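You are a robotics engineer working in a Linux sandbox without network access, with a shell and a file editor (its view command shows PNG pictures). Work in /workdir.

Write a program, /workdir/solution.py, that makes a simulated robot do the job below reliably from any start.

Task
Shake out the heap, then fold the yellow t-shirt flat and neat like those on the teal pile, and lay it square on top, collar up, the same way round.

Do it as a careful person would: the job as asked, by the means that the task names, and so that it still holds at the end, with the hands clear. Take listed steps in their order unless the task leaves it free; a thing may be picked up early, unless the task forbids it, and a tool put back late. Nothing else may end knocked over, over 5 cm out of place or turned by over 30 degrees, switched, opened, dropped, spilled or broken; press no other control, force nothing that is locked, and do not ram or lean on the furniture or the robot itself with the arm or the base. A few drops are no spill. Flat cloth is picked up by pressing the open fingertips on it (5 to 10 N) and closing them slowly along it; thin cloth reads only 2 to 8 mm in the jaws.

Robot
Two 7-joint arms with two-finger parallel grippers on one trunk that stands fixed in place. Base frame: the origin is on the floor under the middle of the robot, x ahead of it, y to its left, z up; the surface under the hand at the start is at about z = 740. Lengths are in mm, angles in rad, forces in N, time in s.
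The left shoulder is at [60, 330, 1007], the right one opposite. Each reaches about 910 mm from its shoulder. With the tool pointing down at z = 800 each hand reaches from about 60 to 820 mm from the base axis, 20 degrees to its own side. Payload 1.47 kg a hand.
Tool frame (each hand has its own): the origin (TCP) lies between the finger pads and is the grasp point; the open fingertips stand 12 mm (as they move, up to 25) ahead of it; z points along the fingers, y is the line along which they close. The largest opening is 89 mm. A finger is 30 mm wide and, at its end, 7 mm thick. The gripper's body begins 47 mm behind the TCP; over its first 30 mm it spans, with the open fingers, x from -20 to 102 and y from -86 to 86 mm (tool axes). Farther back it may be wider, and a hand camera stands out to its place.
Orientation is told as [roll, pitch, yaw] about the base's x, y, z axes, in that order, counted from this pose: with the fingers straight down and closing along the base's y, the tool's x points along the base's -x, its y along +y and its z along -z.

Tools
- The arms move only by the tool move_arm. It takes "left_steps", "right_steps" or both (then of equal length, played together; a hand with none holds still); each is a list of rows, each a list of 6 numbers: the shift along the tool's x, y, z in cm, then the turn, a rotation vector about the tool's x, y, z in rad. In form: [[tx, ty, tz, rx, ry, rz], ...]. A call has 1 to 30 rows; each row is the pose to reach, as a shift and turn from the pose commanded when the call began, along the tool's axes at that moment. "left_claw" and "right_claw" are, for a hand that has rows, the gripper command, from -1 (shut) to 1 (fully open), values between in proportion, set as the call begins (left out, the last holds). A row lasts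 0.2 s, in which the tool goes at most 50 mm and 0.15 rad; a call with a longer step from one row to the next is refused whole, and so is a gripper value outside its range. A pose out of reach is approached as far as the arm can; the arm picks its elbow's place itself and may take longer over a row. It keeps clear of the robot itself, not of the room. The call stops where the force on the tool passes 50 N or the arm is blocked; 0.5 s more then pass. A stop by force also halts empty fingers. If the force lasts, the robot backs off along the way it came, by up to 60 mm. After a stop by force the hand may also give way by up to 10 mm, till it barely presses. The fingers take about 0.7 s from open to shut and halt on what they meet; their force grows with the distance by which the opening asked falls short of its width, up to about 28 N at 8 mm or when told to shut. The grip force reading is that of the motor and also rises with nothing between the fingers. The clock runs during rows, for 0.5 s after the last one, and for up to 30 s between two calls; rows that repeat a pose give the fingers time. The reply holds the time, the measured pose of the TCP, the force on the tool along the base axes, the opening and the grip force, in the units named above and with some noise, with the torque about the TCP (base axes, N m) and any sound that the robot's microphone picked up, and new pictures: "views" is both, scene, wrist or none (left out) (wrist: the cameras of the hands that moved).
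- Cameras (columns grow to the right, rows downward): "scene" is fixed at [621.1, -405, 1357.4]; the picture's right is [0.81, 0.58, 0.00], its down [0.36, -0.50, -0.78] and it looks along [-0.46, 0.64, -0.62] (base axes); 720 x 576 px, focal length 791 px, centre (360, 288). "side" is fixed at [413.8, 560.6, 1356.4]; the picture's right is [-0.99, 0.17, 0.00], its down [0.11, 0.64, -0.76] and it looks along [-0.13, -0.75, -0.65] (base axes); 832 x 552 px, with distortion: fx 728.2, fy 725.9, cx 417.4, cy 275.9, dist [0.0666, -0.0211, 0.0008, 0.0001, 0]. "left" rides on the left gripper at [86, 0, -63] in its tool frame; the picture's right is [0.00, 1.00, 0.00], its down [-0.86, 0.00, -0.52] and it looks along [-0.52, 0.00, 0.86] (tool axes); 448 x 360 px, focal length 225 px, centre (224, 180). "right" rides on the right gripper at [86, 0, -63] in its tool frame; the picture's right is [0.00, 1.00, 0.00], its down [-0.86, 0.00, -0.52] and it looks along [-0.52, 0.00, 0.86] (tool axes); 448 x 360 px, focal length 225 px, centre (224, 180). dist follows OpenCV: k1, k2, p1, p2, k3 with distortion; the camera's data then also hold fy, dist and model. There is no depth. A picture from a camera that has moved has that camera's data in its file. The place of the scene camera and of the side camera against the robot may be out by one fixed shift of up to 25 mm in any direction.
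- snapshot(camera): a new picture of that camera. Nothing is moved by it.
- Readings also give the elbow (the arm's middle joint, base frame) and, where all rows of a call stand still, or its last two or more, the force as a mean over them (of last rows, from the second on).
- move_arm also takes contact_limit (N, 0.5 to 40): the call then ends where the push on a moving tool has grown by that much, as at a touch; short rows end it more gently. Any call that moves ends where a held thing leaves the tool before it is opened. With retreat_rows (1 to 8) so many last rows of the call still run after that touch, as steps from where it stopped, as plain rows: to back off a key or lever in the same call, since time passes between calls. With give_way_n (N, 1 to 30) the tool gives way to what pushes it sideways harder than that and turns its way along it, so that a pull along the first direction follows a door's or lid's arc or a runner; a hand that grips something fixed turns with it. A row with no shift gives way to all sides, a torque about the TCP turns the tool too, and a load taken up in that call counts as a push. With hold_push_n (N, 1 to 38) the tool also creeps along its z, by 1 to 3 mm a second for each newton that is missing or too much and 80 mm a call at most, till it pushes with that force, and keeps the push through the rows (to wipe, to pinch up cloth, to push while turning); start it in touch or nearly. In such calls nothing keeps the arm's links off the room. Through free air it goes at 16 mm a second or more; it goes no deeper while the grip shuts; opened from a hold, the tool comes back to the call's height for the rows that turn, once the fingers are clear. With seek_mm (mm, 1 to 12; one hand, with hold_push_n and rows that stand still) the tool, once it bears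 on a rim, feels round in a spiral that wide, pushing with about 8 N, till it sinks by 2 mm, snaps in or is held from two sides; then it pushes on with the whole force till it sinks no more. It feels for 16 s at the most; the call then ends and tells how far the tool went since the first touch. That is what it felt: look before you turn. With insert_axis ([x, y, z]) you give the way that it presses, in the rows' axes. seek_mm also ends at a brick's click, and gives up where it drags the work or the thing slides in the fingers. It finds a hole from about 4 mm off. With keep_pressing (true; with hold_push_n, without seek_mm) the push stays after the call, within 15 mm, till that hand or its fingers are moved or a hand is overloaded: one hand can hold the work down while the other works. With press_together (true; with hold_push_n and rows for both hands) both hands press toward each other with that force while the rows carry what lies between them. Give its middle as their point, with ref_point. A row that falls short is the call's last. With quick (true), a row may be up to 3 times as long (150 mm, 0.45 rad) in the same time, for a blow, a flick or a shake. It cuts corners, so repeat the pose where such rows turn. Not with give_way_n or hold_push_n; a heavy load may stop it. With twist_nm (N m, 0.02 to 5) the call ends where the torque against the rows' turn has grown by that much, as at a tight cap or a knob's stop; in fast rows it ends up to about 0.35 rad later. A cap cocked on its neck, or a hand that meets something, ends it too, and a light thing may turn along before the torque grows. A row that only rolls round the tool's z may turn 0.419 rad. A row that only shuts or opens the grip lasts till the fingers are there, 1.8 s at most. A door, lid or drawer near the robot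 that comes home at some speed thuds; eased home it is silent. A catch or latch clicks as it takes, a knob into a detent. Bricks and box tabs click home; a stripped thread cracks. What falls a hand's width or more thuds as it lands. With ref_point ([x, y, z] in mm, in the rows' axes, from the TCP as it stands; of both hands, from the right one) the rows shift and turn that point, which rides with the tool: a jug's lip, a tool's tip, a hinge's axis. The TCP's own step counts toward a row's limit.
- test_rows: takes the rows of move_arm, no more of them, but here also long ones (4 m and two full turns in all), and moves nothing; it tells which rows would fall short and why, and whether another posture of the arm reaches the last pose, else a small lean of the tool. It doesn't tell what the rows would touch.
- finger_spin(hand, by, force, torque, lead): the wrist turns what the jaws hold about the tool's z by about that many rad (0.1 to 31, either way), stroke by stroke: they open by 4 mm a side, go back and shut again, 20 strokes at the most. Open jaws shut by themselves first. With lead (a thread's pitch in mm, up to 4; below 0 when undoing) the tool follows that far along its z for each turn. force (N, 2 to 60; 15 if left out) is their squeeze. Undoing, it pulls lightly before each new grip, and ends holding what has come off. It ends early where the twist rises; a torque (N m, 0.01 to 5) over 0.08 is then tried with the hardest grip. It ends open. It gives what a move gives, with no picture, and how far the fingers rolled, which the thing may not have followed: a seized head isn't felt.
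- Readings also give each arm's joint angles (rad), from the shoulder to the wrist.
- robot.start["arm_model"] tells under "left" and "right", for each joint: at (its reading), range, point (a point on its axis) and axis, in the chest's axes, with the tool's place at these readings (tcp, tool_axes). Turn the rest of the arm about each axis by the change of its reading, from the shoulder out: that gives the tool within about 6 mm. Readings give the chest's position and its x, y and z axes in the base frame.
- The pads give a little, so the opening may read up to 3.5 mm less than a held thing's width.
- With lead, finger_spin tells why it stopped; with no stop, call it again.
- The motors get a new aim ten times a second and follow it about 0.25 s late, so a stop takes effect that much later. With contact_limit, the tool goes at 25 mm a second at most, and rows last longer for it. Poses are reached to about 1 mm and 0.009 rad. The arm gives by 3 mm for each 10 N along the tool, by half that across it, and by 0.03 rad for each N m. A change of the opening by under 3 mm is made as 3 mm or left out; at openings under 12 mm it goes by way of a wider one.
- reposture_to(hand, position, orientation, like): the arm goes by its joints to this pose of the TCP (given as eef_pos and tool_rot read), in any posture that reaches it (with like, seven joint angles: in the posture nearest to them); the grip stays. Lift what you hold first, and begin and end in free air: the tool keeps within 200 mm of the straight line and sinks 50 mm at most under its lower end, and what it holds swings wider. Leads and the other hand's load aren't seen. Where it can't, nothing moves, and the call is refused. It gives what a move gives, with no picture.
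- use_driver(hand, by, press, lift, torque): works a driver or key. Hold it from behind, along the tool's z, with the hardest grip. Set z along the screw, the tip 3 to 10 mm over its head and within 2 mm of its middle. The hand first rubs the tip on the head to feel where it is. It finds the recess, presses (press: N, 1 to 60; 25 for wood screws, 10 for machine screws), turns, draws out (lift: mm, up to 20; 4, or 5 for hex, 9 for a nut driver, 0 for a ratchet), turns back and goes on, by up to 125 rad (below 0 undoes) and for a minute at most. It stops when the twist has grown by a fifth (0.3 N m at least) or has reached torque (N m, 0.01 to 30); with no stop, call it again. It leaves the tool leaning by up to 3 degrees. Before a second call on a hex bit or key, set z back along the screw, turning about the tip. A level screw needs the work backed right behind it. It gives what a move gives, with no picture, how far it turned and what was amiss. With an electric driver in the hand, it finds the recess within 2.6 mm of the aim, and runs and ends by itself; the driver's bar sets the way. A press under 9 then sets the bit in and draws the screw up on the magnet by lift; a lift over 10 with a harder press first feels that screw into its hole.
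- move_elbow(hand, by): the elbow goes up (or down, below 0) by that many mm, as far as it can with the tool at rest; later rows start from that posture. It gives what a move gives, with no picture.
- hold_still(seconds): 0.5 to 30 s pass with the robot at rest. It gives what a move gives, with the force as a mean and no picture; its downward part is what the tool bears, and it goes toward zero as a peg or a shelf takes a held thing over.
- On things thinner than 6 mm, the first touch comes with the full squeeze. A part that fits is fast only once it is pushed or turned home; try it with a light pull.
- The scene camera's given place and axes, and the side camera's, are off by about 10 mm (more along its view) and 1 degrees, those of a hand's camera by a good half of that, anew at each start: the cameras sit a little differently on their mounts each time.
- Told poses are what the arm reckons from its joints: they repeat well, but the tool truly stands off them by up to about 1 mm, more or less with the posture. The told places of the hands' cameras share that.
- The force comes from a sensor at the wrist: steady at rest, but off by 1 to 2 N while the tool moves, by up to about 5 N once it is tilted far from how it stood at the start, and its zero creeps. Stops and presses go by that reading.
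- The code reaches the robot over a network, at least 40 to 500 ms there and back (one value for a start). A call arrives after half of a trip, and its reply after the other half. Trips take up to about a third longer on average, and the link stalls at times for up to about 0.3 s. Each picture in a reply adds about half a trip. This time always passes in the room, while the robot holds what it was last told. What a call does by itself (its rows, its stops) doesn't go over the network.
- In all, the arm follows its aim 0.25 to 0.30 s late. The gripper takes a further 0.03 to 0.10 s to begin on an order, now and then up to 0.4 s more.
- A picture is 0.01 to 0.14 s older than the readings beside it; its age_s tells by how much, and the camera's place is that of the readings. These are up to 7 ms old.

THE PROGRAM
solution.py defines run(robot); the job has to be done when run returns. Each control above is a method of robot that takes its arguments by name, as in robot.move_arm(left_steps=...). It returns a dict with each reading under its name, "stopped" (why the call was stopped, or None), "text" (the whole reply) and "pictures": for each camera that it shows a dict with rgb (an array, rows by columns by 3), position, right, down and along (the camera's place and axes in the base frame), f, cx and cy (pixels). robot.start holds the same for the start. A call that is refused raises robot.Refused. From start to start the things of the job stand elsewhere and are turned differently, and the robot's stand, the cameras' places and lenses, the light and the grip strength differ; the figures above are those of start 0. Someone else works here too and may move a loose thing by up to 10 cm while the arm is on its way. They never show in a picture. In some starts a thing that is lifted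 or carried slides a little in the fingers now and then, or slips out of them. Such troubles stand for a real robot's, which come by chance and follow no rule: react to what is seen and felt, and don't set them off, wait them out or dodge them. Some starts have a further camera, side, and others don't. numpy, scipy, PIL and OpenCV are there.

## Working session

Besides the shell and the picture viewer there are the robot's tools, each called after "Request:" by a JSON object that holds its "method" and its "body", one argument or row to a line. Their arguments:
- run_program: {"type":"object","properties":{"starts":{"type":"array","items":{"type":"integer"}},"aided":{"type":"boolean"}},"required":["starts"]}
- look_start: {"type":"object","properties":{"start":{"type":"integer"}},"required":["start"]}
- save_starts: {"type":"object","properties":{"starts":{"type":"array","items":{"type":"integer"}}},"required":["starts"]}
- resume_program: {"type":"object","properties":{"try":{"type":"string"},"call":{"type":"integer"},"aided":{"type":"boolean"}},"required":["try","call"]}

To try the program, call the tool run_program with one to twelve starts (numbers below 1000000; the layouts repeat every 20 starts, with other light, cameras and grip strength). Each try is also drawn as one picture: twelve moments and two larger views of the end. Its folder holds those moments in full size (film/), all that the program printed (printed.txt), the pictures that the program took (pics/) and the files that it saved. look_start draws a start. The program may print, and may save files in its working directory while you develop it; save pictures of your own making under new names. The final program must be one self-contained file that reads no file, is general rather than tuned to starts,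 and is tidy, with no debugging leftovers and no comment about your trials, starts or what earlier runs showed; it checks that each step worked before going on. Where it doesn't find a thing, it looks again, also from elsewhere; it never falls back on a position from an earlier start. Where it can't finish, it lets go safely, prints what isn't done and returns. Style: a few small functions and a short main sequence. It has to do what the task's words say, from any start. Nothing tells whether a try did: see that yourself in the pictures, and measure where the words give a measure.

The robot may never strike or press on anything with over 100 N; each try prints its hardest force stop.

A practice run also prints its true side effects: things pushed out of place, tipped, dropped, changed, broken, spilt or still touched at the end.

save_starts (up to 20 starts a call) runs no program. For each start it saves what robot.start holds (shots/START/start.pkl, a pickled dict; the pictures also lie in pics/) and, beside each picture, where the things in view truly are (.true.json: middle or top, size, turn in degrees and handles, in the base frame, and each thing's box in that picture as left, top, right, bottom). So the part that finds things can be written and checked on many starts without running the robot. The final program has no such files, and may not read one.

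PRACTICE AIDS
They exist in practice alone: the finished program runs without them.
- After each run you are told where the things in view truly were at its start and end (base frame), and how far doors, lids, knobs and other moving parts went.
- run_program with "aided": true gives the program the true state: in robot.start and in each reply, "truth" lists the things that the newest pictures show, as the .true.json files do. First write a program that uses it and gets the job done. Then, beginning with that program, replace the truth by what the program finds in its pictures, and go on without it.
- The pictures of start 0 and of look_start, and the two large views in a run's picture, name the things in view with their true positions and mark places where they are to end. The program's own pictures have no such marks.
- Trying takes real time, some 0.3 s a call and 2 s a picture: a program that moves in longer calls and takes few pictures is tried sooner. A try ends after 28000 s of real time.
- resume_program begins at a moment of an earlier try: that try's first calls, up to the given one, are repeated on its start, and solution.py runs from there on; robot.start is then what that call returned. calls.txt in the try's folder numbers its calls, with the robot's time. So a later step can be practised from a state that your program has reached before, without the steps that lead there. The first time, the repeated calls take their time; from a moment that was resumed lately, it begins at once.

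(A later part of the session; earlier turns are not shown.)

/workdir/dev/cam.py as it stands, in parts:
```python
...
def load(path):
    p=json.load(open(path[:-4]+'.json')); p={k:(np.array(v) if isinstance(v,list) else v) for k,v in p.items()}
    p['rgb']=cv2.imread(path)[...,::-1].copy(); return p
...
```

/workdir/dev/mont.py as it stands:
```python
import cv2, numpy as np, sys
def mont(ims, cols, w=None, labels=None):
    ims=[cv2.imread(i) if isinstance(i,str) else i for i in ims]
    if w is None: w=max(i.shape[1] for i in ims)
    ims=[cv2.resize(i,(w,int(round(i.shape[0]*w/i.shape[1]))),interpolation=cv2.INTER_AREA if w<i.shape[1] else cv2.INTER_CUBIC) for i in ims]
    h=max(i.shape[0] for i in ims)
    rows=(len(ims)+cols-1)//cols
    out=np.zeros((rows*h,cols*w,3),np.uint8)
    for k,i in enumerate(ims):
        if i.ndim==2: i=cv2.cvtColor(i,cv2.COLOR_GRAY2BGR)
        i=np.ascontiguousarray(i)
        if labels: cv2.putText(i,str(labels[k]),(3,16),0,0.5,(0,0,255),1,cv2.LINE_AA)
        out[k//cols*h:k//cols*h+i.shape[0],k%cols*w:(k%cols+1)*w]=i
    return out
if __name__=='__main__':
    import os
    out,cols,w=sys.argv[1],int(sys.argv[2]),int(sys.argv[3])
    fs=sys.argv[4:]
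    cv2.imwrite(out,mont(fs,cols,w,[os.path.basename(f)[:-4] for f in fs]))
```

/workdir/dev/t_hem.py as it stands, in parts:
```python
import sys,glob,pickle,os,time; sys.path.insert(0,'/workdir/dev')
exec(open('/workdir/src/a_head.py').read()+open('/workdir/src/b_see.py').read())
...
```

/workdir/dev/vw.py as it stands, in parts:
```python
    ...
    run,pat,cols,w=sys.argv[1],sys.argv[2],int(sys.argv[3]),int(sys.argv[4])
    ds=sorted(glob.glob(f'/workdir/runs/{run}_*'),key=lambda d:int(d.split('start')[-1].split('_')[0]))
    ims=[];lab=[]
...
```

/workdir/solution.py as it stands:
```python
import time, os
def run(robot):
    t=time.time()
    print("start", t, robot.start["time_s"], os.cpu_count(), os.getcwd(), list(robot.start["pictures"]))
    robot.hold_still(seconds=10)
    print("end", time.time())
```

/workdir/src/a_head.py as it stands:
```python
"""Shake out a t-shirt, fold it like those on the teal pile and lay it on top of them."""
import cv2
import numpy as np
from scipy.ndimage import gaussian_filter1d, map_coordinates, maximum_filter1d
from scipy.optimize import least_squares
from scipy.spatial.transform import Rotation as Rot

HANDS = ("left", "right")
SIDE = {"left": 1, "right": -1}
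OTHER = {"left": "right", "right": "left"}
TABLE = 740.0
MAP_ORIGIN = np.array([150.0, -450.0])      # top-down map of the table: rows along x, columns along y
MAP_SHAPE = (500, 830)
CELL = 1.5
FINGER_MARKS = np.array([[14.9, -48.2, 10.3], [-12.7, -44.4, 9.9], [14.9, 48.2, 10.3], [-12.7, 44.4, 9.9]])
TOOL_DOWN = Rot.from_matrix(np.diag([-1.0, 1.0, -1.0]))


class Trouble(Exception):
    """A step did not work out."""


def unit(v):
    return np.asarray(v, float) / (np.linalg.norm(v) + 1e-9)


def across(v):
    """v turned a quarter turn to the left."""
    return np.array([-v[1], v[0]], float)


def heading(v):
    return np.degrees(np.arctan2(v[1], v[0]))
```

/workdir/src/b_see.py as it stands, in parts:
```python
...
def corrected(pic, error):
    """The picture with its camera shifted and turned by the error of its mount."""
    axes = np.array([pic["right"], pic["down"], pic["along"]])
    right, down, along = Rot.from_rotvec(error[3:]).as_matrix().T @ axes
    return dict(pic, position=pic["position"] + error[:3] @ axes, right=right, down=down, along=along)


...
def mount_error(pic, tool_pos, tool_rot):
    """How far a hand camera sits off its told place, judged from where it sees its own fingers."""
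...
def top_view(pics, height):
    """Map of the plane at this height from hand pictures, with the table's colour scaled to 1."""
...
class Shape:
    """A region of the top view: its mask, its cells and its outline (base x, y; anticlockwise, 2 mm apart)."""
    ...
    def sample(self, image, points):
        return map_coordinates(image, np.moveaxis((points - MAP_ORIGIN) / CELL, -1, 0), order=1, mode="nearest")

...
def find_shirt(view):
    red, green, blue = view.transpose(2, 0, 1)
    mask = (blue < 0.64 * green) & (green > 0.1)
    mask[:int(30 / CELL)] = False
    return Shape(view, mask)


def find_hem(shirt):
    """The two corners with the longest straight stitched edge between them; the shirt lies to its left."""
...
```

View /workdir/view/a.jpg

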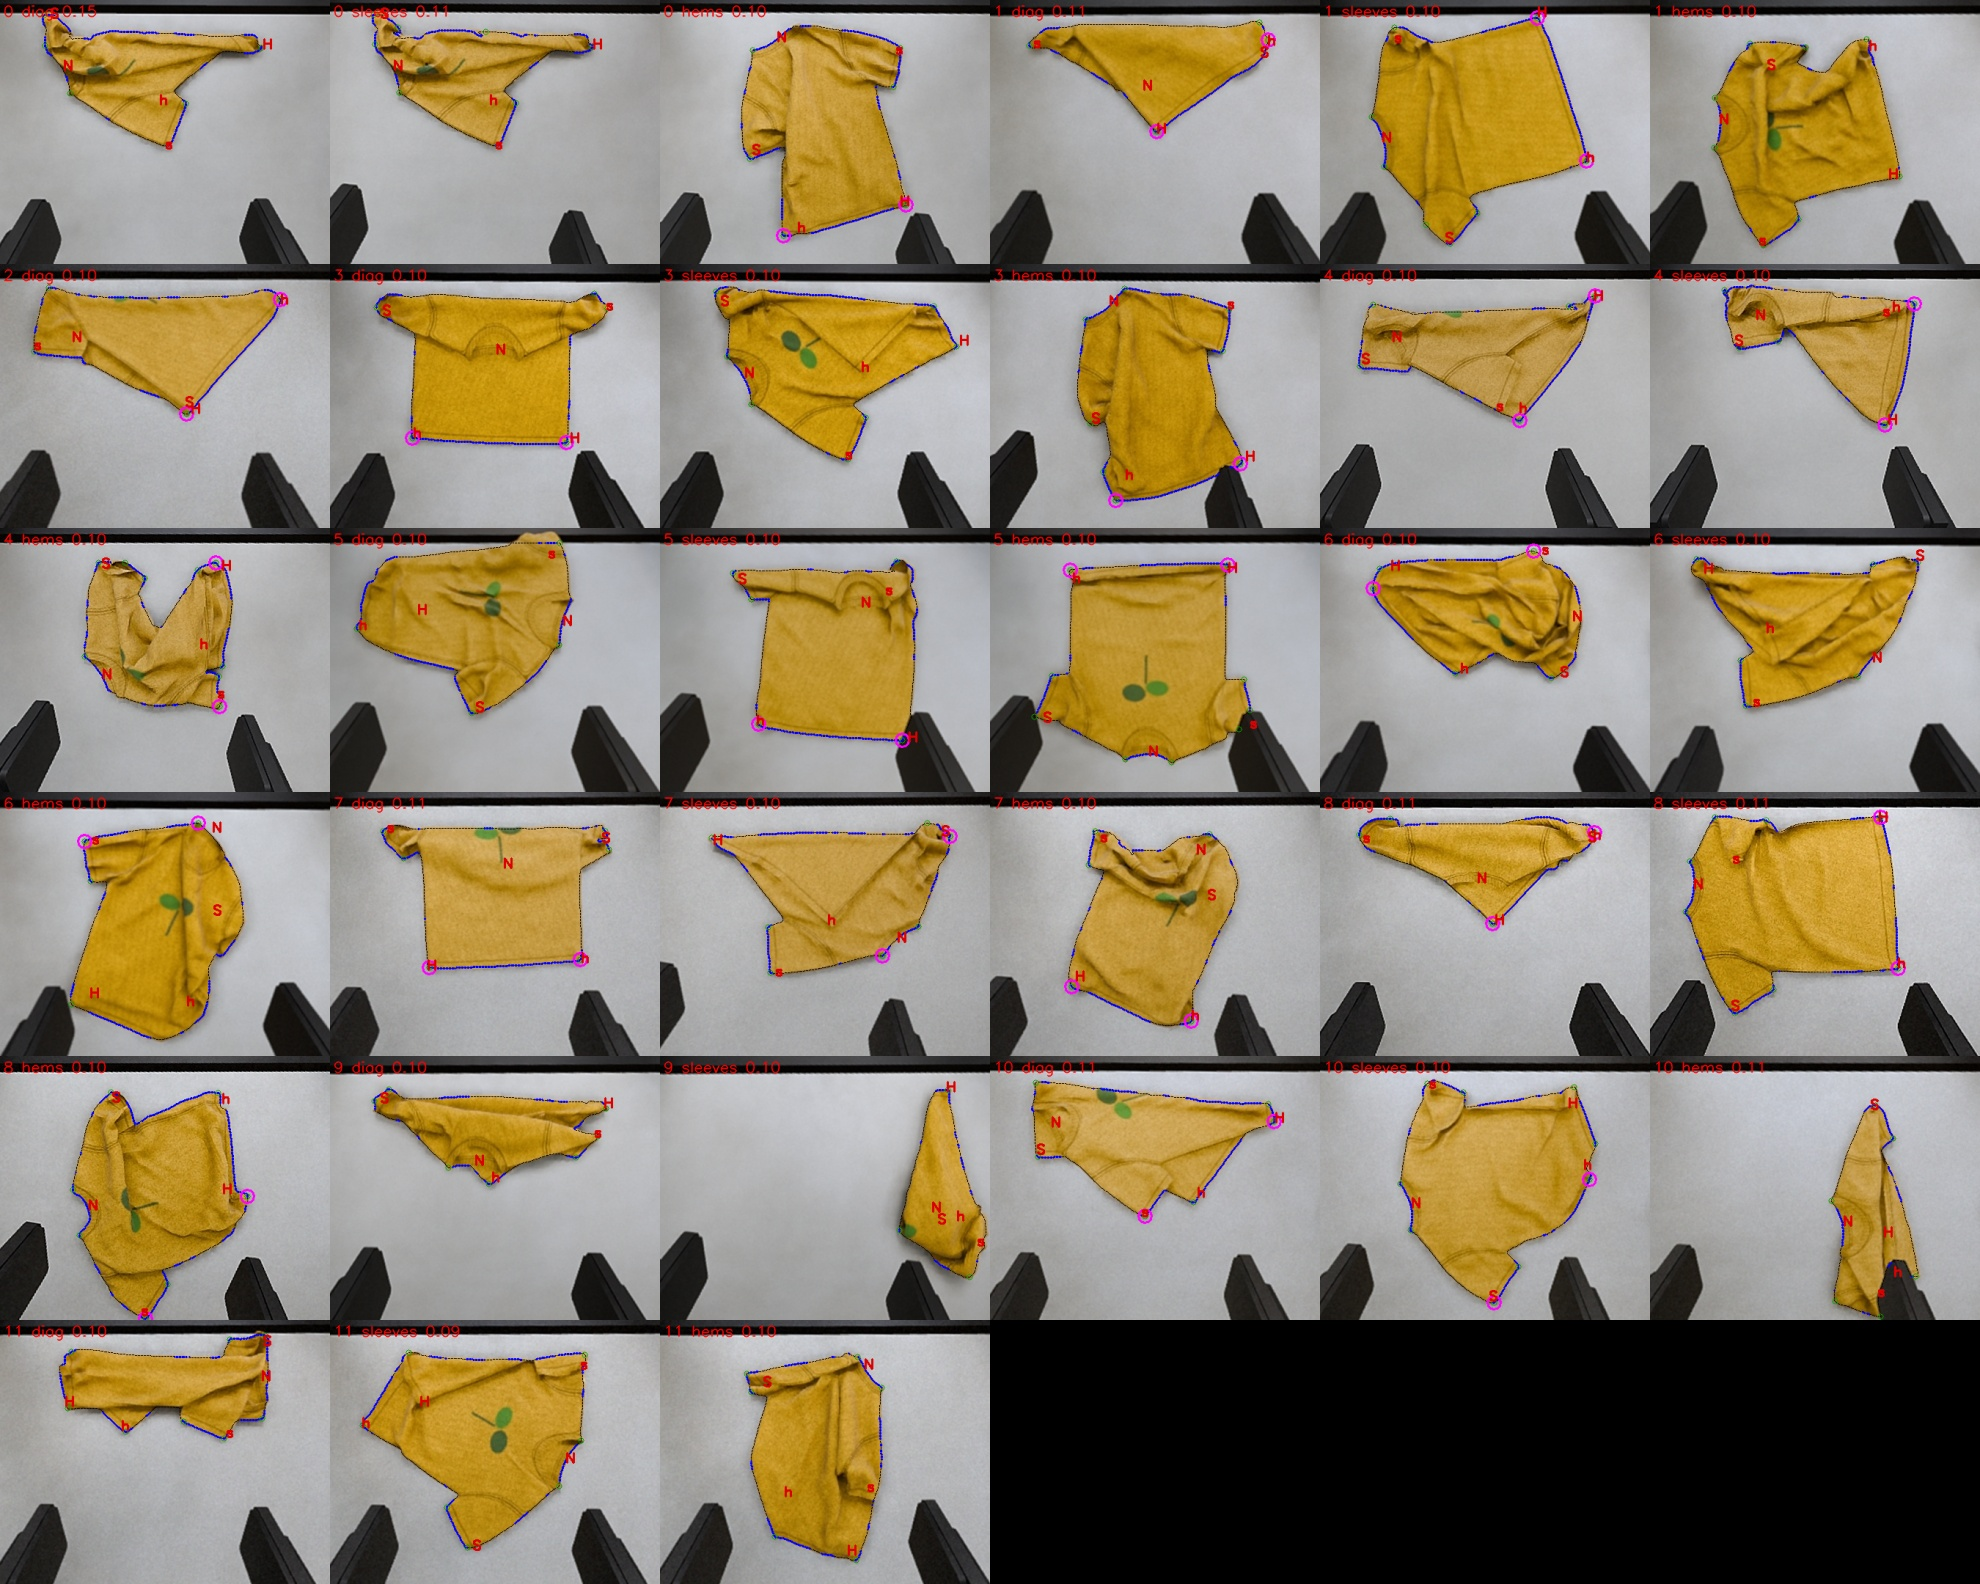

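```bash
cd /workdir; python3 - <<'E'
import pickle,numpy as np
for i in range(0,20,3):
    s=pickle.load(open(f'shots/{i}/start.pkl','rb'))
    print(s['chest position'], s['arm_model']['left']['point'][0], s['left_eef_pos'], s['left_joint angles'], list(s['pictures']))
E
cat > src/c_move.py <<'E'


# ---------------------------------------------------------------- moving
# A pose is [x, y, z, yaw, lean_x, lean_y]; the fingers lean from straight down toward (lean_x, lean_y), in degrees.

def pose(xy, height, yaw, lean=(0, 0)):
    """The pose whose shut fingertips stand this high over the table."""
    return np.array([*xy, TABLE + FINGERTIP + height, yaw, *lean], float)


def tilt(lean):
    return Rot.from_rotvec([lean[1], -lean[0], 0], degrees=True)


def rotation(p):
    return tilt(p[4:]) * Rot.from_euler("z", p[3], degrees=True) * TOOL_DOWN


def yaw_for(hand, closing, near=165):
    """The yaw, nearest to this hand's mirror image of near, at which the jaws close along this direction."""
    middle = SIDE[hand] * near
    return middle + (heading(closing) - middle) % 180 - 90


class Arms:
    def __init__(self, robot):
        self.robot, self.reading = robot, robot.start
        self.shoulder = {h: np.add(robot.start["chest position"], robot.start["arm_model"][h]["point"][0]) for h in HANDS}
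        self.mount = {h: mount_error(robot.start["pictures"][h], self.at(h)[:3], rotation(self.at(h))) for h in HANDS}

    def at(self, hand):
        turn = Rot.from_euler("xyz", self.reading[hand + "_tool_rot"])
        up = turn.apply([0, 0, 1])
        lean = -unit(up[:2]) * np.degrees(np.arccos(min(up[2], 1)))
        yaw = SIDE[hand] * (tilt(lean).inv() * turn).as_rotvec(degrees=True)[2]
        return np.array([*self.reading[hand + "_eef_pos"], SIDE[hand] * ((yaw + 30) % 360 - 30), *lean])

    def raised(self, hand, by):
        return self.at(hand) + [0, 0, by, 0, 0, 0]

    def holds(self, hand):
        return 0.8 < self.reading[hand + "_grip_width"] < 35

    def in_reach(self, hand, p):
        """The pose, leaning as far as it must to keep the wrist neither too far from the shoulder nor too near."""
        p, shoulder = np.array(p, float), self.shoulder[hand]
        for _ in range(35):
            axis = rotation(p).apply([0, 0, 1])
            wrist = p[:3] - 247 * axis - shoulder
            span = np.hypot(wrist @ axis, np.linalg.norm(np.cross(wrist, axis)) - 76)
            if 185 < span < 608:
                break
            p[4:] += unit(p[:2] - shoulder[:2]) * (2 if span > 400 else -2)
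        return p

    def play(self, paths, openings=None, **options):
        """One row for each pose of the hands' paths, in as few calls as may be."""
        for first in range(0, max(map(len, paths.values())), 30):
            for hand, path in paths.items():
                here = self.at(hand)
                back = rotation(here).inv()
                options[hand + "_steps"] = [[*(back.apply(p[:3] - here[:3]) / 10).tolist(), *(back * rotation(p)).as_rotvec().tolist()]
                                            for p in path[first:first + 30]]
                if openings and hand in openings:
                    options[hand + "_claw"] = float(np.clip(openings[hand] / 44.5 - 1, -1, 1))
            self.reading = self.robot.move_arm(**options)
            if self.reading["stopped"]:
                break

    def go(self, goals, openings=None, step=45, **options):
        """Move the hands together through their lists of poses."""
        paths = {h: [self.at(h)] for h in goals}
        for k in range(max(map(len, goals.values()))):
            legs = {h: (paths[h][-1], self.in_reach(h, g[min(k, len(g) - 1)])) for h, g in goals.items()}
            rows = max(max(np.linalg.norm((b - a)[:3]) / step, np.linalg.norm((b - a)[3:]) / 7.8) for a, b in legs.values())
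            for hand, (a, b) in legs.items():
                paths[hand] += list(np.linspace(a, b, int(rows) + 2)[1:])
        self.play({h: path[1:] for h, path in paths.items()}, openings, **options)
        if "contact_limit" not in options and any(np.linalg.norm((self.at(h) - paths[h][-1])[:3]) > 25 for h in goals):
            raise Trouble("a move ended early: %s" % (self.reading["stopped"] or "out of reach"))

    def stay(self, hands, rows, opening=None, **options):
        self.play({h: [self.at(h)] * rows for h in hands}, None if opening is None else dict.fromkeys(hands, opening), **options)

    def picture(self, hand):
        return dict(corrected(self.robot.snapshot(camera=hand)["pictures"][hand], self.mount[hand]), finger_row=208)
E
sed -i 's/^TABLE = 740.0/TABLE = 740.0\nFINGERTIP = 25.0                            # how far the shut fingertips stand ahead of the TCP/' src/a_head.py
cat > dev/spy.py <<'E'


# ---- DEV
import time as _time, pickle as _pickle, os as _os, re as _re


def log(*a):
    with open("log.txt", "a") as f: print(*a, file=f)


class Spy:
    def __init__(self, robot):
        self.r, self.Refused, self.n, self.t0 = robot, robot.Refused, 0, _time.time()
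        self.start = dict(robot.start)
        self.no = int(_re.search(r"start(\d+)", _os.getcwd()).group(1))
        self.truth = robot.start.get("truth")
        self.last = robot.start
        self.pics = []

    def __getattr__(self, name):
        def call(**kw):
            import sys
            tag = "/".join(f.f_code.co_name for f in (sys._getframe(k) for k in (4, 3, 2, 1)) if f.f_code.co_name not in ("play", "<listcomp>", "<dictcomp>"))
            r = getattr(self.r, name)(**kw)
            self.n += 1
            if r.get("truth"): self.truth = r["truth"]
            if "left_eef_pos" in r:
                self.last = r
                odd = [l for l in r["text"].split("\n") if l and not l.startswith(("left_", "right_", "time_s", "chest")) and "joints allow" not in l and "stops so far" not in l]
                log(f"#{self.n} {tag} t={r['time_s']} wall={_time.time()-self.t0:.0f}", *[f"{h[0]}:{np.round(r[h+'_eef_pos']).astype(int)} w{r[h+'_grip_width']} F{np.round(r[h+'_wrist_force']).astype(int)}" for h in HANDS], *["\n      !" + l for l in odd])
                with open("full.txt", "a") as f: print(f"#{self.n} {tag.split('/')[-2] if '/' in tag else tag}\n" + r["text"], file=f)
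            return r
        return call


def dev_arms(robot):
    """Arms that also work from a resumed moment."""
    spy = Spy(robot)
    path = f"/workdir/shots/mount_{spy.no}.pkl"
    if robot.start["time_s"] == 0:
        arms = Arms(spy)
        _pickle.dump((arms.mount, arms.shoulder), open(path, "wb"))
        return arms
    arms = Arms.__new__(Arms)
    arms.robot = spy
    arms.reading = robot.start if "left_eef_pos" in robot.start else spy.hold_still(seconds=0.5)
    arms.mount, arms.shoulder = _pickle.load(open(path, "rb"))
    return arms


def keep(arms, name, pics, **more):
    spy = arms.robot
    t = [t for t in spy.truth or [] if "yellow" in t["name"]]
    log(f"#{spy.n} keep {name}", *(["own", np.array(t[0]["own_corners"]).astype(int).tolist(), "neck", t[0]["neck"], "open", t[0]["lies_open"], "top", t[0]["top_z"]] if t else []))
    _pickle.dump(dict(pics=pics, truth=spy.truth, **more), open(f"k{spy.n:03d}_{name}.pkl", "wb"))


def peek(arms, name, *cams):
    for c in cams:
        cv2.imwrite(f"p{arms.robot.n:03d}_{name}_{c}.jpg", arms.robot.snapshot(camera=c)["pictures"][c]["rgb"][..., ::-1])
E
python3 - <<'E'
import pickle,numpy as np
exec(''.join(open('/workdir/src/'+f).read() for f in ('a_head.py','b_see.py','c_move.py')))
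class R: pass
for i in range(20):
    r=R(); r.start=pickle.load(open(f'/workdir/shots/{i}/start.pkl','rb'))
    a=Arms(r); pickle.dump((a.mount,a.shoulder),open(f'/workdir/shots/mount_{i}.pkl','wb'))
print(a.at('left'),a.at('right'),a.shoulder)
for h in HANDS:
  for d in ((1,0),(0,1),(1,1)):
    y=yaw_for(h,d); print(h,d,y,rotation([0,0,0,y,0,0]).apply([0,1,0]).round(2))
print(a.in_reach('left',pose((720,135),440,180)), a.in_reach('left',pose((240,200),0,180)), a.in_reach('right',pose((680,150),0,180)))
E
```

```text
[0.0, 0.0, 1007.3] [60.0, 330.0, 0.0] [466.7, 238.5, 1020.7] [1.326, -0.387, -0.955, 2.091, -0.326, 1.297, -2.642] ['scene', 'right', 'left', 'side']
[0.0, 0.0, 1007.1] [60.0, 330.0, 0.0] [350.7, 174.3, 1101.8] [1.061, -0.552, -0.405, 2.112, -0.208, 1.545, -2.424] ['scene', 'right', 'left', 'side']
[-0.1, -0.1, 1007.0] [60.0, 330.0, 0.0] [472.0, 224.2, 1008.2] [0.667, -0.185, -0.386, 2.105, -0.073, 1.21, -2.827] ['scene', 'right', 'left', 'side']
[0.1, -0.2, 1006.9] [60.0, 330.0, 0.0] [358.4, 158.3, 1105.8] [1.087, -0.497, -0.414, 2.065, -0.194, 1.538, -2.416] ['scene', 'right', 'left', 'side']
[0.0, 0.0, 1006.9] [60.0, 330.0, 0.0] [403.3, 227.0, 1052.7] [1.44, -0.709, -0.829, 2.164, -0.503, 1.508, -2.361] ['scene', 'right', 'left', 'side']
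[-0.0, 0.2, 1006.9] [60.0, 330.0, 0.0] [415.6, 203.5, 1083.4] [1.492, -0.6, -0.84, 2.028, -0.436, 1.545, -2.381] ['scene', 'right', 'left', 'side']
[-0.1, 0.1, 1007.0] [60.0, 330.0, 0.0] [421.7, 293.8, 1051.2] [0.962, -0.534, -0.674, 2.173, -0.328, 1.41, -2.728] ['scene', 'right', 'left', 'side']
[ 4.18800000e+02  1.97700000e+02  1.01380000e+03  1.14591559e-01
 -0.00000000e+00 -0.00000000e+00] [ 383.   -83.1 1101.2   -0.    -0.    -0. ] {'left': array([  60.,  330., 1007.]), 'right': array([  60., -330., 1007.])}
left (1, 0) 90.0 [-1.  0.  0.]
left (0, 1) 180.0 [-0. -1.  0.]
left (1, 1) 135.0 [-0.71 -0.71  0.  ]
right (1, 0) -90.0 [1. 0. 0.]
right (0, 1) -180.0 [ 0. -1.  0.]
right (1, 1) -225.0 [-0.71 -0.71  0.  ]
[ 720.          135.         1205.          180.           32.60660207
   -9.63376879] [240.         200.         765.         180.          -8.10679228
   5.85490554] [680.         150.         765.         180.          22.14026381
  17.1408494 ]
```

```bash
cd /workdir; cat >> src/b_see.py <<'E'


class Frame:
    """Flat axes on a garment: across it from its middle line, and along it toward its collar."""

    def __init__(self, x, y, angle):
        self.origin, self.up = np.array([x, y]), np.array([np.cos(angle), np.sin(angle)])
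        self.side = across(self.up)

    def place(self, points):
        return self.origin + np.asarray(points, float) @ [self.side, self.up]

    def local(self, points):
        return (points - self.origin) @ np.array([self.side, self.up]).T


def mirrored_outline(half, step=8):
    """Evenly spaced points on a symmetric outline of which one half is given."""
    half = np.vstack([np.linspace(a, b, int(np.hypot(*np.subtract(b, a)) / step) + 1, endpoint=False) for a, b in zip(half, half[1:])])
    return np.vstack([half, half[::-1] * [-1, 1]])


def fit_pattern(shape, pattern):
    """The frame in which the pattern best matches the shape's outline, and how far outside it each point then lies."""
    depth = [cv2.distanceTransform(m.astype(np.uint8), cv2.DIST_L2, 5) for m in (~shape.mask, shape.mask)]
    outside = (depth[0] - depth[1]) * CELL

    def misfit(guess):
        return shape.sample(outside, Frame(*guess).place(pattern))
    middle = (pattern.min(0) + pattern.max(0)) / 2
    guesses = [[*(shape.middle - Frame(0, 0, a).place(middle)), a] for a in np.arange(0, 6.28, 0.52)]
    fits = [least_squares(misfit, g, x_scale=[1, 1, 0.004], loss="cauchy", f_scale=6, max_nfev=25) for g in guesses]
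    best = min(fits, key=lambda fit: fit.cost)
    return Frame(*best.x), best.fun


def find_pile(view):
    red, green, blue = view.transpose(2, 0, 1)
    return Shape(view, (red < 0.62 * green) & (blue > 0.7 * green) & (green > 0.08))
E
cat > dev/e4.py <<'E'


SHIRT = mirrored_outline([(0, 0), (160, 0), (160, 238), (197, 232), (245, 320), (128, 390), (55, 425), (0, 412)])


def look(arms, name, centre=(470, 0), height=400, plane=TABLE + 3):
    goals = {h: [pose(np.add(centre, (0, SIDE[h] * (height / 2 + 41))), height - 123, SIDE[h] * 90, (0, -SIDE[h] * 31))] for h in HANDS}
    arms.go(goals, dict.fromkeys(HANDS, 89))
    pics = [arms.picture(h) for h in HANDS]
    keep(arms, name, pics)
    return top_view(pics, plane)


def pinch(arms, spots, opening=30, level=0, name=None):
    """spots: hand -> (xy, yaw)"""
    arms.go({h: [pose(xy, level + 70, yaw), pose(xy, level + 9, yaw)] for h, (xy, yaw) in spots.items()}, dict.fromkeys(spots, opening))
    arms.play({h: [arms.raised(h, -6)] * 4 for h in spots}, hold_push_n=7)
    if name: peek(arms, name + "0", *spots)
    arms.stay(spots, 4, 0, hold_push_n=7)
    if name: peek(arms, name + "1", *spots)
    if not all(map(arms.holds, spots)):
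        raise Trouble("missed")


def release(arms, hands, onward, name=None, opening=34):
    if name: peek(arms, name + "0", *hands)
    arms.stay(hands, 2, opening)
    if name: peek(arms, name + "1", *hands)
    arms.go({h: [arms.at(h) + [*(onward * 30), 0, 0, 0, 0], arms.at(h) + [*(onward * 40), 70, 0, 0, 0]] for h in hands}, step=20)


def fold_over(arms, ends, name=None):
    """ends: hand -> (xy, height)"""
    goals = {}
    for h, (xy, top) in ends.items():
        p = arms.at(h)
        d = np.linalg.norm(xy - p[:2]) / 2
        goals[h] = [pose(p[:2] + (xy - p[:2]) * s, k * d + top * s, p[3]) for s, k in ((.1, .35), (.45, .85), (.8, .5), (1, 0))]
    onward = unit(sum(unit(xy - arms.at(h)[:2]) for h, (xy, top) in ends.items()))
    arms.go(goals, step=30)
    release(arms, list(ends), onward, name)


def assign(arms, a, b):
    reach = lambda h, p: np.linalg.norm(p - arms.shoulder[h][:2])
    return dict(zip(HANDS, min(((a, b), (b, a)), key=lambda o: max(map(reach, HANDS, o)))))


def side_fold(arms, frame, s, half=98, name=None):
    spots = assign(arms, frame.place((s * 150, 18)), frame.place((s * 226, 308)))
    pinch(arms, {h: (p, yaw_for(h, frame.side)) for h, p in spots.items()}, name=name and name + "p")
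    ends = {}
    for h, p in spots.items():
        c, l = frame.local(p)
        ends[h] = (frame.place((s * 2 * half - c, l)), 12)
    fold_over(arms, ends, name)


def run(robot):
    arms = dev_arms(robot)
    shirt = find_shirt(look(arms, "start"))
    a, b = find_hem(shirt)
    u = unit(b - a); v = across(u)
    spots = assign(arms, a + 18 * u + 8 * v, b - 18 * u + 8 * v)
    pinch(arms, {h: (p, yaw_for(h, v)) for h, p in spots.items()}, name="hem")
    yaw = {h: SIDE[h] * 90 for h in HANDS}
    at = lambda x, z, half, lean=0: {h: pose((x, SIDE[h] * half), z, yaw[h], (lean, 0)) for h in HANDS}
    def go(*ws, **kw): arms.go({h: [w[h] for w in ws] for h in HANDS}, **kw)
    go({h: arms.raised(h, 120) for h in HANDS}, at(600, 440, 125, 30))
    go(at(600, 440, 180, 30), step=8, contact_limit=2.5)
    half = (arms.at("left")[1] - arms.at("right")[1]) / 2 - 3
    log("half", half)
    arms.play({h: [at(x, z, half, 30)[h] for x, z in [(600, 440), (520, 490), (620, 440), (520, 490), (620, 440), (620, 440)]] for h in HANDS}, quick=True)
    peek(arms, "hang", "scene")
    go(at(720, 440, half, 35), at(660, 370, half, 25), at(330, 50, half, 0), at(265, 5, half, 0))
    release(arms, HANDS, np.array([-1., 0]), "hemrel")
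    shirt = find_shirt(look(arms, "flat"))
    frame, miss = fit_pattern(shirt, SHIRT)
    log(frame.origin, frame.up, np.abs(miss).max())
    side_fold(arms, frame, 1, name="s1")
    look(arms, "side1")
    side_fold(arms, frame, -1)
    strip = find_shirt(look(arms, "side2"))
    pts = frame.local(strip.outline)
    low = pts[pts[:, 1] < 100]
    c0, c1, l0 = low[:, 0].min(), low[:, 0].max(), np.percentile(low[:, 1], 10)
    top = pts[:, 1].max()
    log("strip", c0, c1, l0, top)
    spots = assign(arms, frame.place((c0 + 22, l0 + 10)), frame.place((c1 - 22, l0 + 10)))
    pinch(arms, {h: (p, yaw_for(h, frame.up, 270)) for h, p in spots.items()}, opening=36, level=5, name="half")
    fold_over(arms, {h: (frame.place((frame.local(p)[0], 2 * (top - 228) - l0 - 10)), 20) for h, p in spots.items()}, "halfrel")
    pack = find_shirt(look(arms, "half", plane=TABLE + 10))
    pts = frame.local(pack.outline)
    edge = frame.place(((pts[:, 0].min() + pts[:, 0].max()) / 2, np.percentile(pts[:, 1], 10)))
    length = pts[:, 1].max() - np.percentile(pts[:, 1], 10)
    log("pack", pts.min(0), pts.max(0))
    arms.go({"left": [pose((410, 560), 260, 90, (0, -31))], "right": [pose((400, -300), 250, -90)]})
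    keep(arms, "pile", [arms.picture("left")])
    teal = max((t for t in arms.robot.truth if "teal" in t["name"]), key=lambda t: t["centre"][2])
    pile = Frame(*teal["centre"][:2], np.radians(teal["yaw"] + 90))
    h = "left"
    yaw0 = yaw_for(h, frame.up, 90)
    pinch(arms, {h: (edge + 18 * frame.up, yaw0)}, opening=56, level=15, name="pack")
    # hem near, collar far: the top (hem half) faces +up when hanging; the collar half faces -up
    turn = (heading(pile.up) - heading(-frame.up)) % 360
    yaw1 = yaw0 + turn
    log("yaws", yaw0, yaw1)
    here = arms.at(h)[:2]
    arms.go({h: [pose(here + frame.up * 170, 210, yaw0), pose(here + frame.up * 170, 280, yaw0)]}, step=30)
    peek(arms, "carry", "scene", "side", "left")
    end = pile.place((0, -length / 2 + 12))
    arms.go({h: [pose(end + pile.up * (length + 30), 42 + length + 15, yaw1)]}, step=30)
    peek(arms, "over", "scene", "side", "left")
    arms.go({h: [pose(end + pile.up * (length - 20), 42 + length - 45, yaw1), pose(end + pile.up * 40, 42 + 45, yaw1), pose(end, 42 + 12, yaw1)]}, step=25)
    release(arms, [h], -pile.up, "packrel", 50)
    arms.go({"left": [pose(pile.origin + (0, 41), 230, 90, (0, -31))]}, {h: 89})
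    keep(arms, "end", [arms.picture("left")])
E
cat > dev/mk.sh <<'E'
cd /workdir; cat src/a_head.py src/b_see.py src/c_move.py dev/spy.py "$@" > solution.py; python3 -m py_compile solution.py && echo ok
E
sh dev/mk.sh dev/e4.py; python3 - <<'E'
import pickle,json
s=json.load(open('/workdir/shots/7/pics/000_scene.true.json')); print(s)
print(list(pickle.load(open('/workdir/shots/7/start.pkl','rb'))['pictures']))
E
sed -n 27,31p runs/004_start7/calls.txt
```

```text
ok
{'time_s': 0.0, 'things': [{'name': 'yellow t-shirt', 'centre': [423.0, 59.0, 772.0], 'corners': [[322.0, 111.0, 744.0], [471.0, -58.0, 748.0], [521.0, 15.0, 742.0], [352.0, 159.0, 744.0]], 'top_z': 851.0, 'own_corners': [[344.0, 55.0, 741.0], [416.0, 64.0, 741.0], [472.0, -39.0, 741.0], [368.0, 136.0, 741.0]], 'lies_open': 0.2, 'neck': [507.0, 37.0, 745.0], 'box': [282, 394, 481, 576]}, {'name': 'folded teal t-shirt', 'centre': [401.0, 538.0, 771.0], 'size': [189.0, 229.0, 21.0], 'yaw': -81.0, 'tilt': 0, 'foot_top_z': [761.0, 782.0], 'box': [527, 210, 720, 332]}, {'name': 'folded teal t-shirt', 'centre': [412.0, 549.0, 750.0], 'size': [189.0, 229.0, 21.0], 'yaw': -84.0, 'tilt': 0, 'foot_top_z': [738.0, 762.0], 'box': [530, 272, 720, 347]}]}
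['scene', 'right', 'left', 'side']
27 65.8 s move_arm
28 69.0 s move_arm
29 69.2 s snapshot
30 73.8 s move_arm
31 76.1 s move_arm
```

Request:
{"method": "resume_program", "body": {
  "try": "004_start7",
  "call": 29,
  "aided": true
}}

```text
start 7: the program crashed; ended at 129 s after 44 calls; force stops 1, the hardest at 50 N; side effects: tee is still touched; picture: runs/007_start7/film.png
truly, at the start (base frame, mm): yellow t-shirt middle [423.0, 59.0, 772.0], its own corners (two of the hem, then the upper outer ends) [[344.0, 55.0, 741.0], [416.0, 64.0, 741.0], [472.0, -39.0, 741.0], [368.0, 136.0, 741.0]], the middle of its top edge [507.0, 37.0, 745.0], 20% lying open; folded teal t-shirt middle [401.0, 538.0, 771.0], turned -81.0 degrees; folded teal t-shirt middle [412.0, 549.0, 750.0], turned -84.0 degrees
truly, at the end (base frame, mm): yellow t-shirt middle [458.0, -16.0, 745.0], its own corners (two of the hem, then the upper outer ends) [[238.0, -159.0, 741.0], [238.0, 18.0, 754.0], [544.0, -8.0, 750.0], [589.0, -131.0, 764.0]], the middle of its top edge [658.0, 10.0, 743.0], 73% lying open; tea towel middle [806.0, -232.0, 762.0], its own corners [[799.0, -76.0, 741.0], [737.0, -239.0, 741.0], [878.0, -339.0, 741.0], [884.0, -200.0, 752.0]], 24% lying open
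Traceback (most recent call last):
  File "solution.py", line 441, in run
    side_fold(arms, frame, -1)
    ~~~~~~~~~^^^^^^^^^^^^^^^^^
  File "solution.py", line 410, in side_fold
    pinch(arms, {h: (p, yaw_for(h, frame.side)) for h, p in spots.items()}, name=name and name + "p")
    ~~~~~^^^^^^^^^^^^^^^^^^^^^^^^^^^^^^^^^^^^^^^^^^^^^^^^^^^^^^^^^^^^^^^^^^^^^^^^^^^^^^^^^^^^^^^^^^^^
  File "solution.py", line 381, in pinch
    raise Trouble("missed")
<run_path>.Trouble: missed
```

```bash
cd /workdir; cat runs/007_start7/log.txt | cut -c1-220; ls runs/007_start7
```

```text
#1 go/call/<genexpr> t=72.7 wall=3 l:[ 470  240 1042] w88.8 F[0 0 0] r:[ 469 -240 1042] w88.8 F[-1  0 -1]
#3 keep start own [[513, -131, 743], [499, 183, 749], [252, 225, 741], [232, -214, 741]] neck [305.0, 24.0, 742.0] open 0.67 top 767.0
#4 go/call/<genexpr> t=75.8 wall=9 l:[488 158 774] w30.5 F[ 0 -1  0] r:[ 504 -110  774] w29.5 F[0 0 0]
#5 pinch/call/<genexpr> t=77.5 wall=20 l:[489 158 767] w30.7 F[-1  1  8] r:[ 505 -110  767] w30.0 F[-1 -1  8]
#8 stay/call/<genexpr> t=79.9 wall=40 l:[489 158 767] w2.9 F[-2  0  8] r:[ 505 -109  767] w3.1 F[-2  0  8]
#11 go/call/<genexpr> t=83.4 wall=68 l:[ 600  125 1202] w2.9 F[0 0 0] r:[ 600 -125 1202] w2.9 F[ 1 -1 -1]
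#12 go/call/<genexpr> t=85.4 wall=80 l:[ 600  147 1203] w2.9 F[ 0 -2  0] r:[ 599 -146 1203] w2.9 F[ 1  2 -1] 
      !stopped in row 4 (right hand): the force on the tool changed by as much as was asked; the commanded pose now lies on the row's line, as far along as the tool got
half 143.35000000000002
#13 run/call/<genexpr> t=87.8 wall=94 l:[ 619  143 1205] w2.9 F[ 0 -2  0] r:[ 621 -143 1206] w2.9 F[ 0  0 -2]
#15 go/call/<genexpr> t=92.7 wall=126 l:[264 145 771] w2.9 F[ 0 -2  2] r:[ 265 -144  771] w2.9 F[1 2 2]
#18 stay/call/<genexpr> t=94.8 wall=141 l:[264 145 771] w33.6 F[0 0 0] r:[ 264 -144  770] w33.6 F[0 0 0]
#21 go/call/<genexpr> t=97.2 wall=154 l:[225 145 841] w33.6 F[0 0 0] r:[ 224 -144  841] w33.6 F[0 0 0]
#22 go/call/<genexpr> t=99.5 wall=156 l:[ 470  241 1042] w88.8 F[ 0 -1 -1] r:[ 471 -240 1042] w88.3 F[-1  0 -1]
#24 keep flat own [[243, -158, 745], [236, 152, 752], [539, 213, 741], [593, -133, 764]] neck [664.0, 6.0, 743.0] open 0.94 top 770.0
[236.58882736  -0.49878044] [0.99977914 0.02101582] 64.199905
#25 go/call/<genexpr> t=104.1 wall=163 l:[540 233 774] w29.5 F[0 0 0] r:[252 152 775] w30.5 F[-1  0  0]
#26 pinch/call/<genexpr> t=105.6 wall=171 l:[539 231 767] w30.5 F[-2 -1  8] r:[252 152 767] w30.7 F[-1 -1  7]
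#29 stay/call/<genexpr> t=108.1 wall=187 l:[540 231 767] w1.7 F[ 0 -2  5] r:[253 152 767] w2.4 F[ 0 -2  7]
#32 go/call/<genexpr> t=112.0 wall=213 l:[545 -22 773] w1.7 F[0 0 1] r:[253  45 774] w2.4 F[0 0 0]
#35 stay/call/<genexpr> t=114.0 wall=227 l:[545 -22 774] w33.6 F[0 0 0] r:[253  45 774] w33.6 F[0 0 0]
#38 go/call/<genexpr> t=116.5 wall=241 l:[545 -62 844] w33.6 F[0 0 0] r:[254   5 844] w33.6 F[0 0 0]
#39 go/call/<genexpr> t=120.0 wall=246 l:[ 469  240 1043] w88.8 F[ 0 -1  0] r:[ 470 -240 1041] w88.3 F[ 0  0 -1]
#41 keep side1 own [[237, -151, 745], [238, 28, 755], [545, -6, 750], [588, -131, 764]] neck [659.0, 9.0, 743.0] open 0.74 top 772.0
#42 go/call/<genexpr> t=125.3 wall=254 l:[ 258 -149  774] w29.5 F[ 0 -1  0] r:[ 550 -219  775] w30.5 F[0 0 0]
#43 pinch/call/<genexpr> t=126.9 wall=261 l:[ 258 -150  767] w30.0 F[0 1 9] r:[ 550 -218  765] w30.5 F[-2  0  8]
#44 stay/call/<genexpr> t=129.0 wall=275 l:[ 259 -150  767] w1.7 F[0 0 7] r:[ 550 -219  765] w0.0 F[-2 -1  6]
calls.txt
film
film.png
full.txt
k003_start.pkl
k024_flat.pkl
k041_side1.pkl
log.txt
p005_hem0_left.jpg
p006_hem0_right.jpg
p008_hem1_left.jpg
p009_hem1_right.jpg
p013_hang_scene.jpg
p015_hemrel0_left.jpg
p016_hemrel0_right.jpg
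p018_hemrel1_left.jpg
p019_hemrel1_right.jpg
p026_s1p0_left.jpg
p027_s1p0_right.jpg
p029_s1p1_left.jpg
p030_s1p1_right.jpg
p032_s10_left.jpg
p033_s10_right.jpg
p035_s11_left.jpg
p036_s11_right.jpg
pics
printed.txt
solution.py
```

```bash
cd /workdir; cat > dev/kv.py <<'E'
import sys,glob,pickle,os; sys.path.insert(0,'/workdir/dev')
exec(''.join(open('/workdir/src/'+f).read() for f in ('a_head.py','b_see.py')))
from mont import mont
def px(p): return tuple(int(round(v)) for v in ((np.array(p[:2])-MAP_ORIGIN)/CELL)[::-1])
def kview(f,z=None,marks=True):
    k=pickle.load(open(f,'rb')); n=os.path.basename(f)
    onpile='end' in n or 'pile' in n
    z=z or (795 if 'end' in n else 782 if 'pile' in n else 750 if 'half' in n else 745)
    im=np.ascontiguousarray((top_view(k['pics'],z)[...,::-1]*170).clip(0,255).astype(np.uint8))
    for x in range(200,900,100):
        for y in range(-400,800,100): cv2.circle(im,px((x,y)),1,(255,0,0),-1)
    for t in k['truth'] or []:
        if 'yellow' in t['name'] and marks:
            for n,q in zip('HhSsN',t['own_corners']+[t['neck']]): cv2.circle(im,px(q),2,(0,0,255),-1); cv2.putText(im,n,px(q),0,.5,(0,0,220),1)
        if 'teal' in t['name'] and onpile and t['centre'][2]>760:
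            F=Frame(*t['centre'][:2],np.radians(t['yaw']+90)); cv2.polylines(im,[np.array([px(p) for p in F.place(np.array([[1,1],[1,-1],[-1,-1],[-1,1]])*[94.5,114.5])])],True,(255,0,255),1)
    return im[30:320,500:790] if onpile else im[:400,100:500]
if __name__=='__main__':
    run,pat,cols,w=sys.argv[1],sys.argv[2],int(sys.argv[3]),int(sys.argv[4])
    ds=sorted(glob.glob(f'/workdir/runs/{run}' + ('' if '_' in run else '_*')),key=lambda d:int(d.split('start')[-1].split('_')[0]))
    ims=[];lab=[]
    for d in ds:
        fs=sorted({f for pt in pat.split(',') for f in glob.glob(f'{d}/k*_{pt}.pkl')})
        if len(sys.argv)>5: fs=fs[-int(sys.argv[5]):]
        for f in fs: ims.append(kview(f)); lab.append(d.split('start')[-1]+' '+os.path.basename(f)[1:-4])
    cv2.imwrite('/workdir/view/a.jpg',mont(ims,cols,w,lab))
E
python3 dev/kv.py 007 '*' 3 600; python3 dev/mont.py view/b.jpg 4 448 runs/007_start7/p*.jpg
```

```text
(no output)
```

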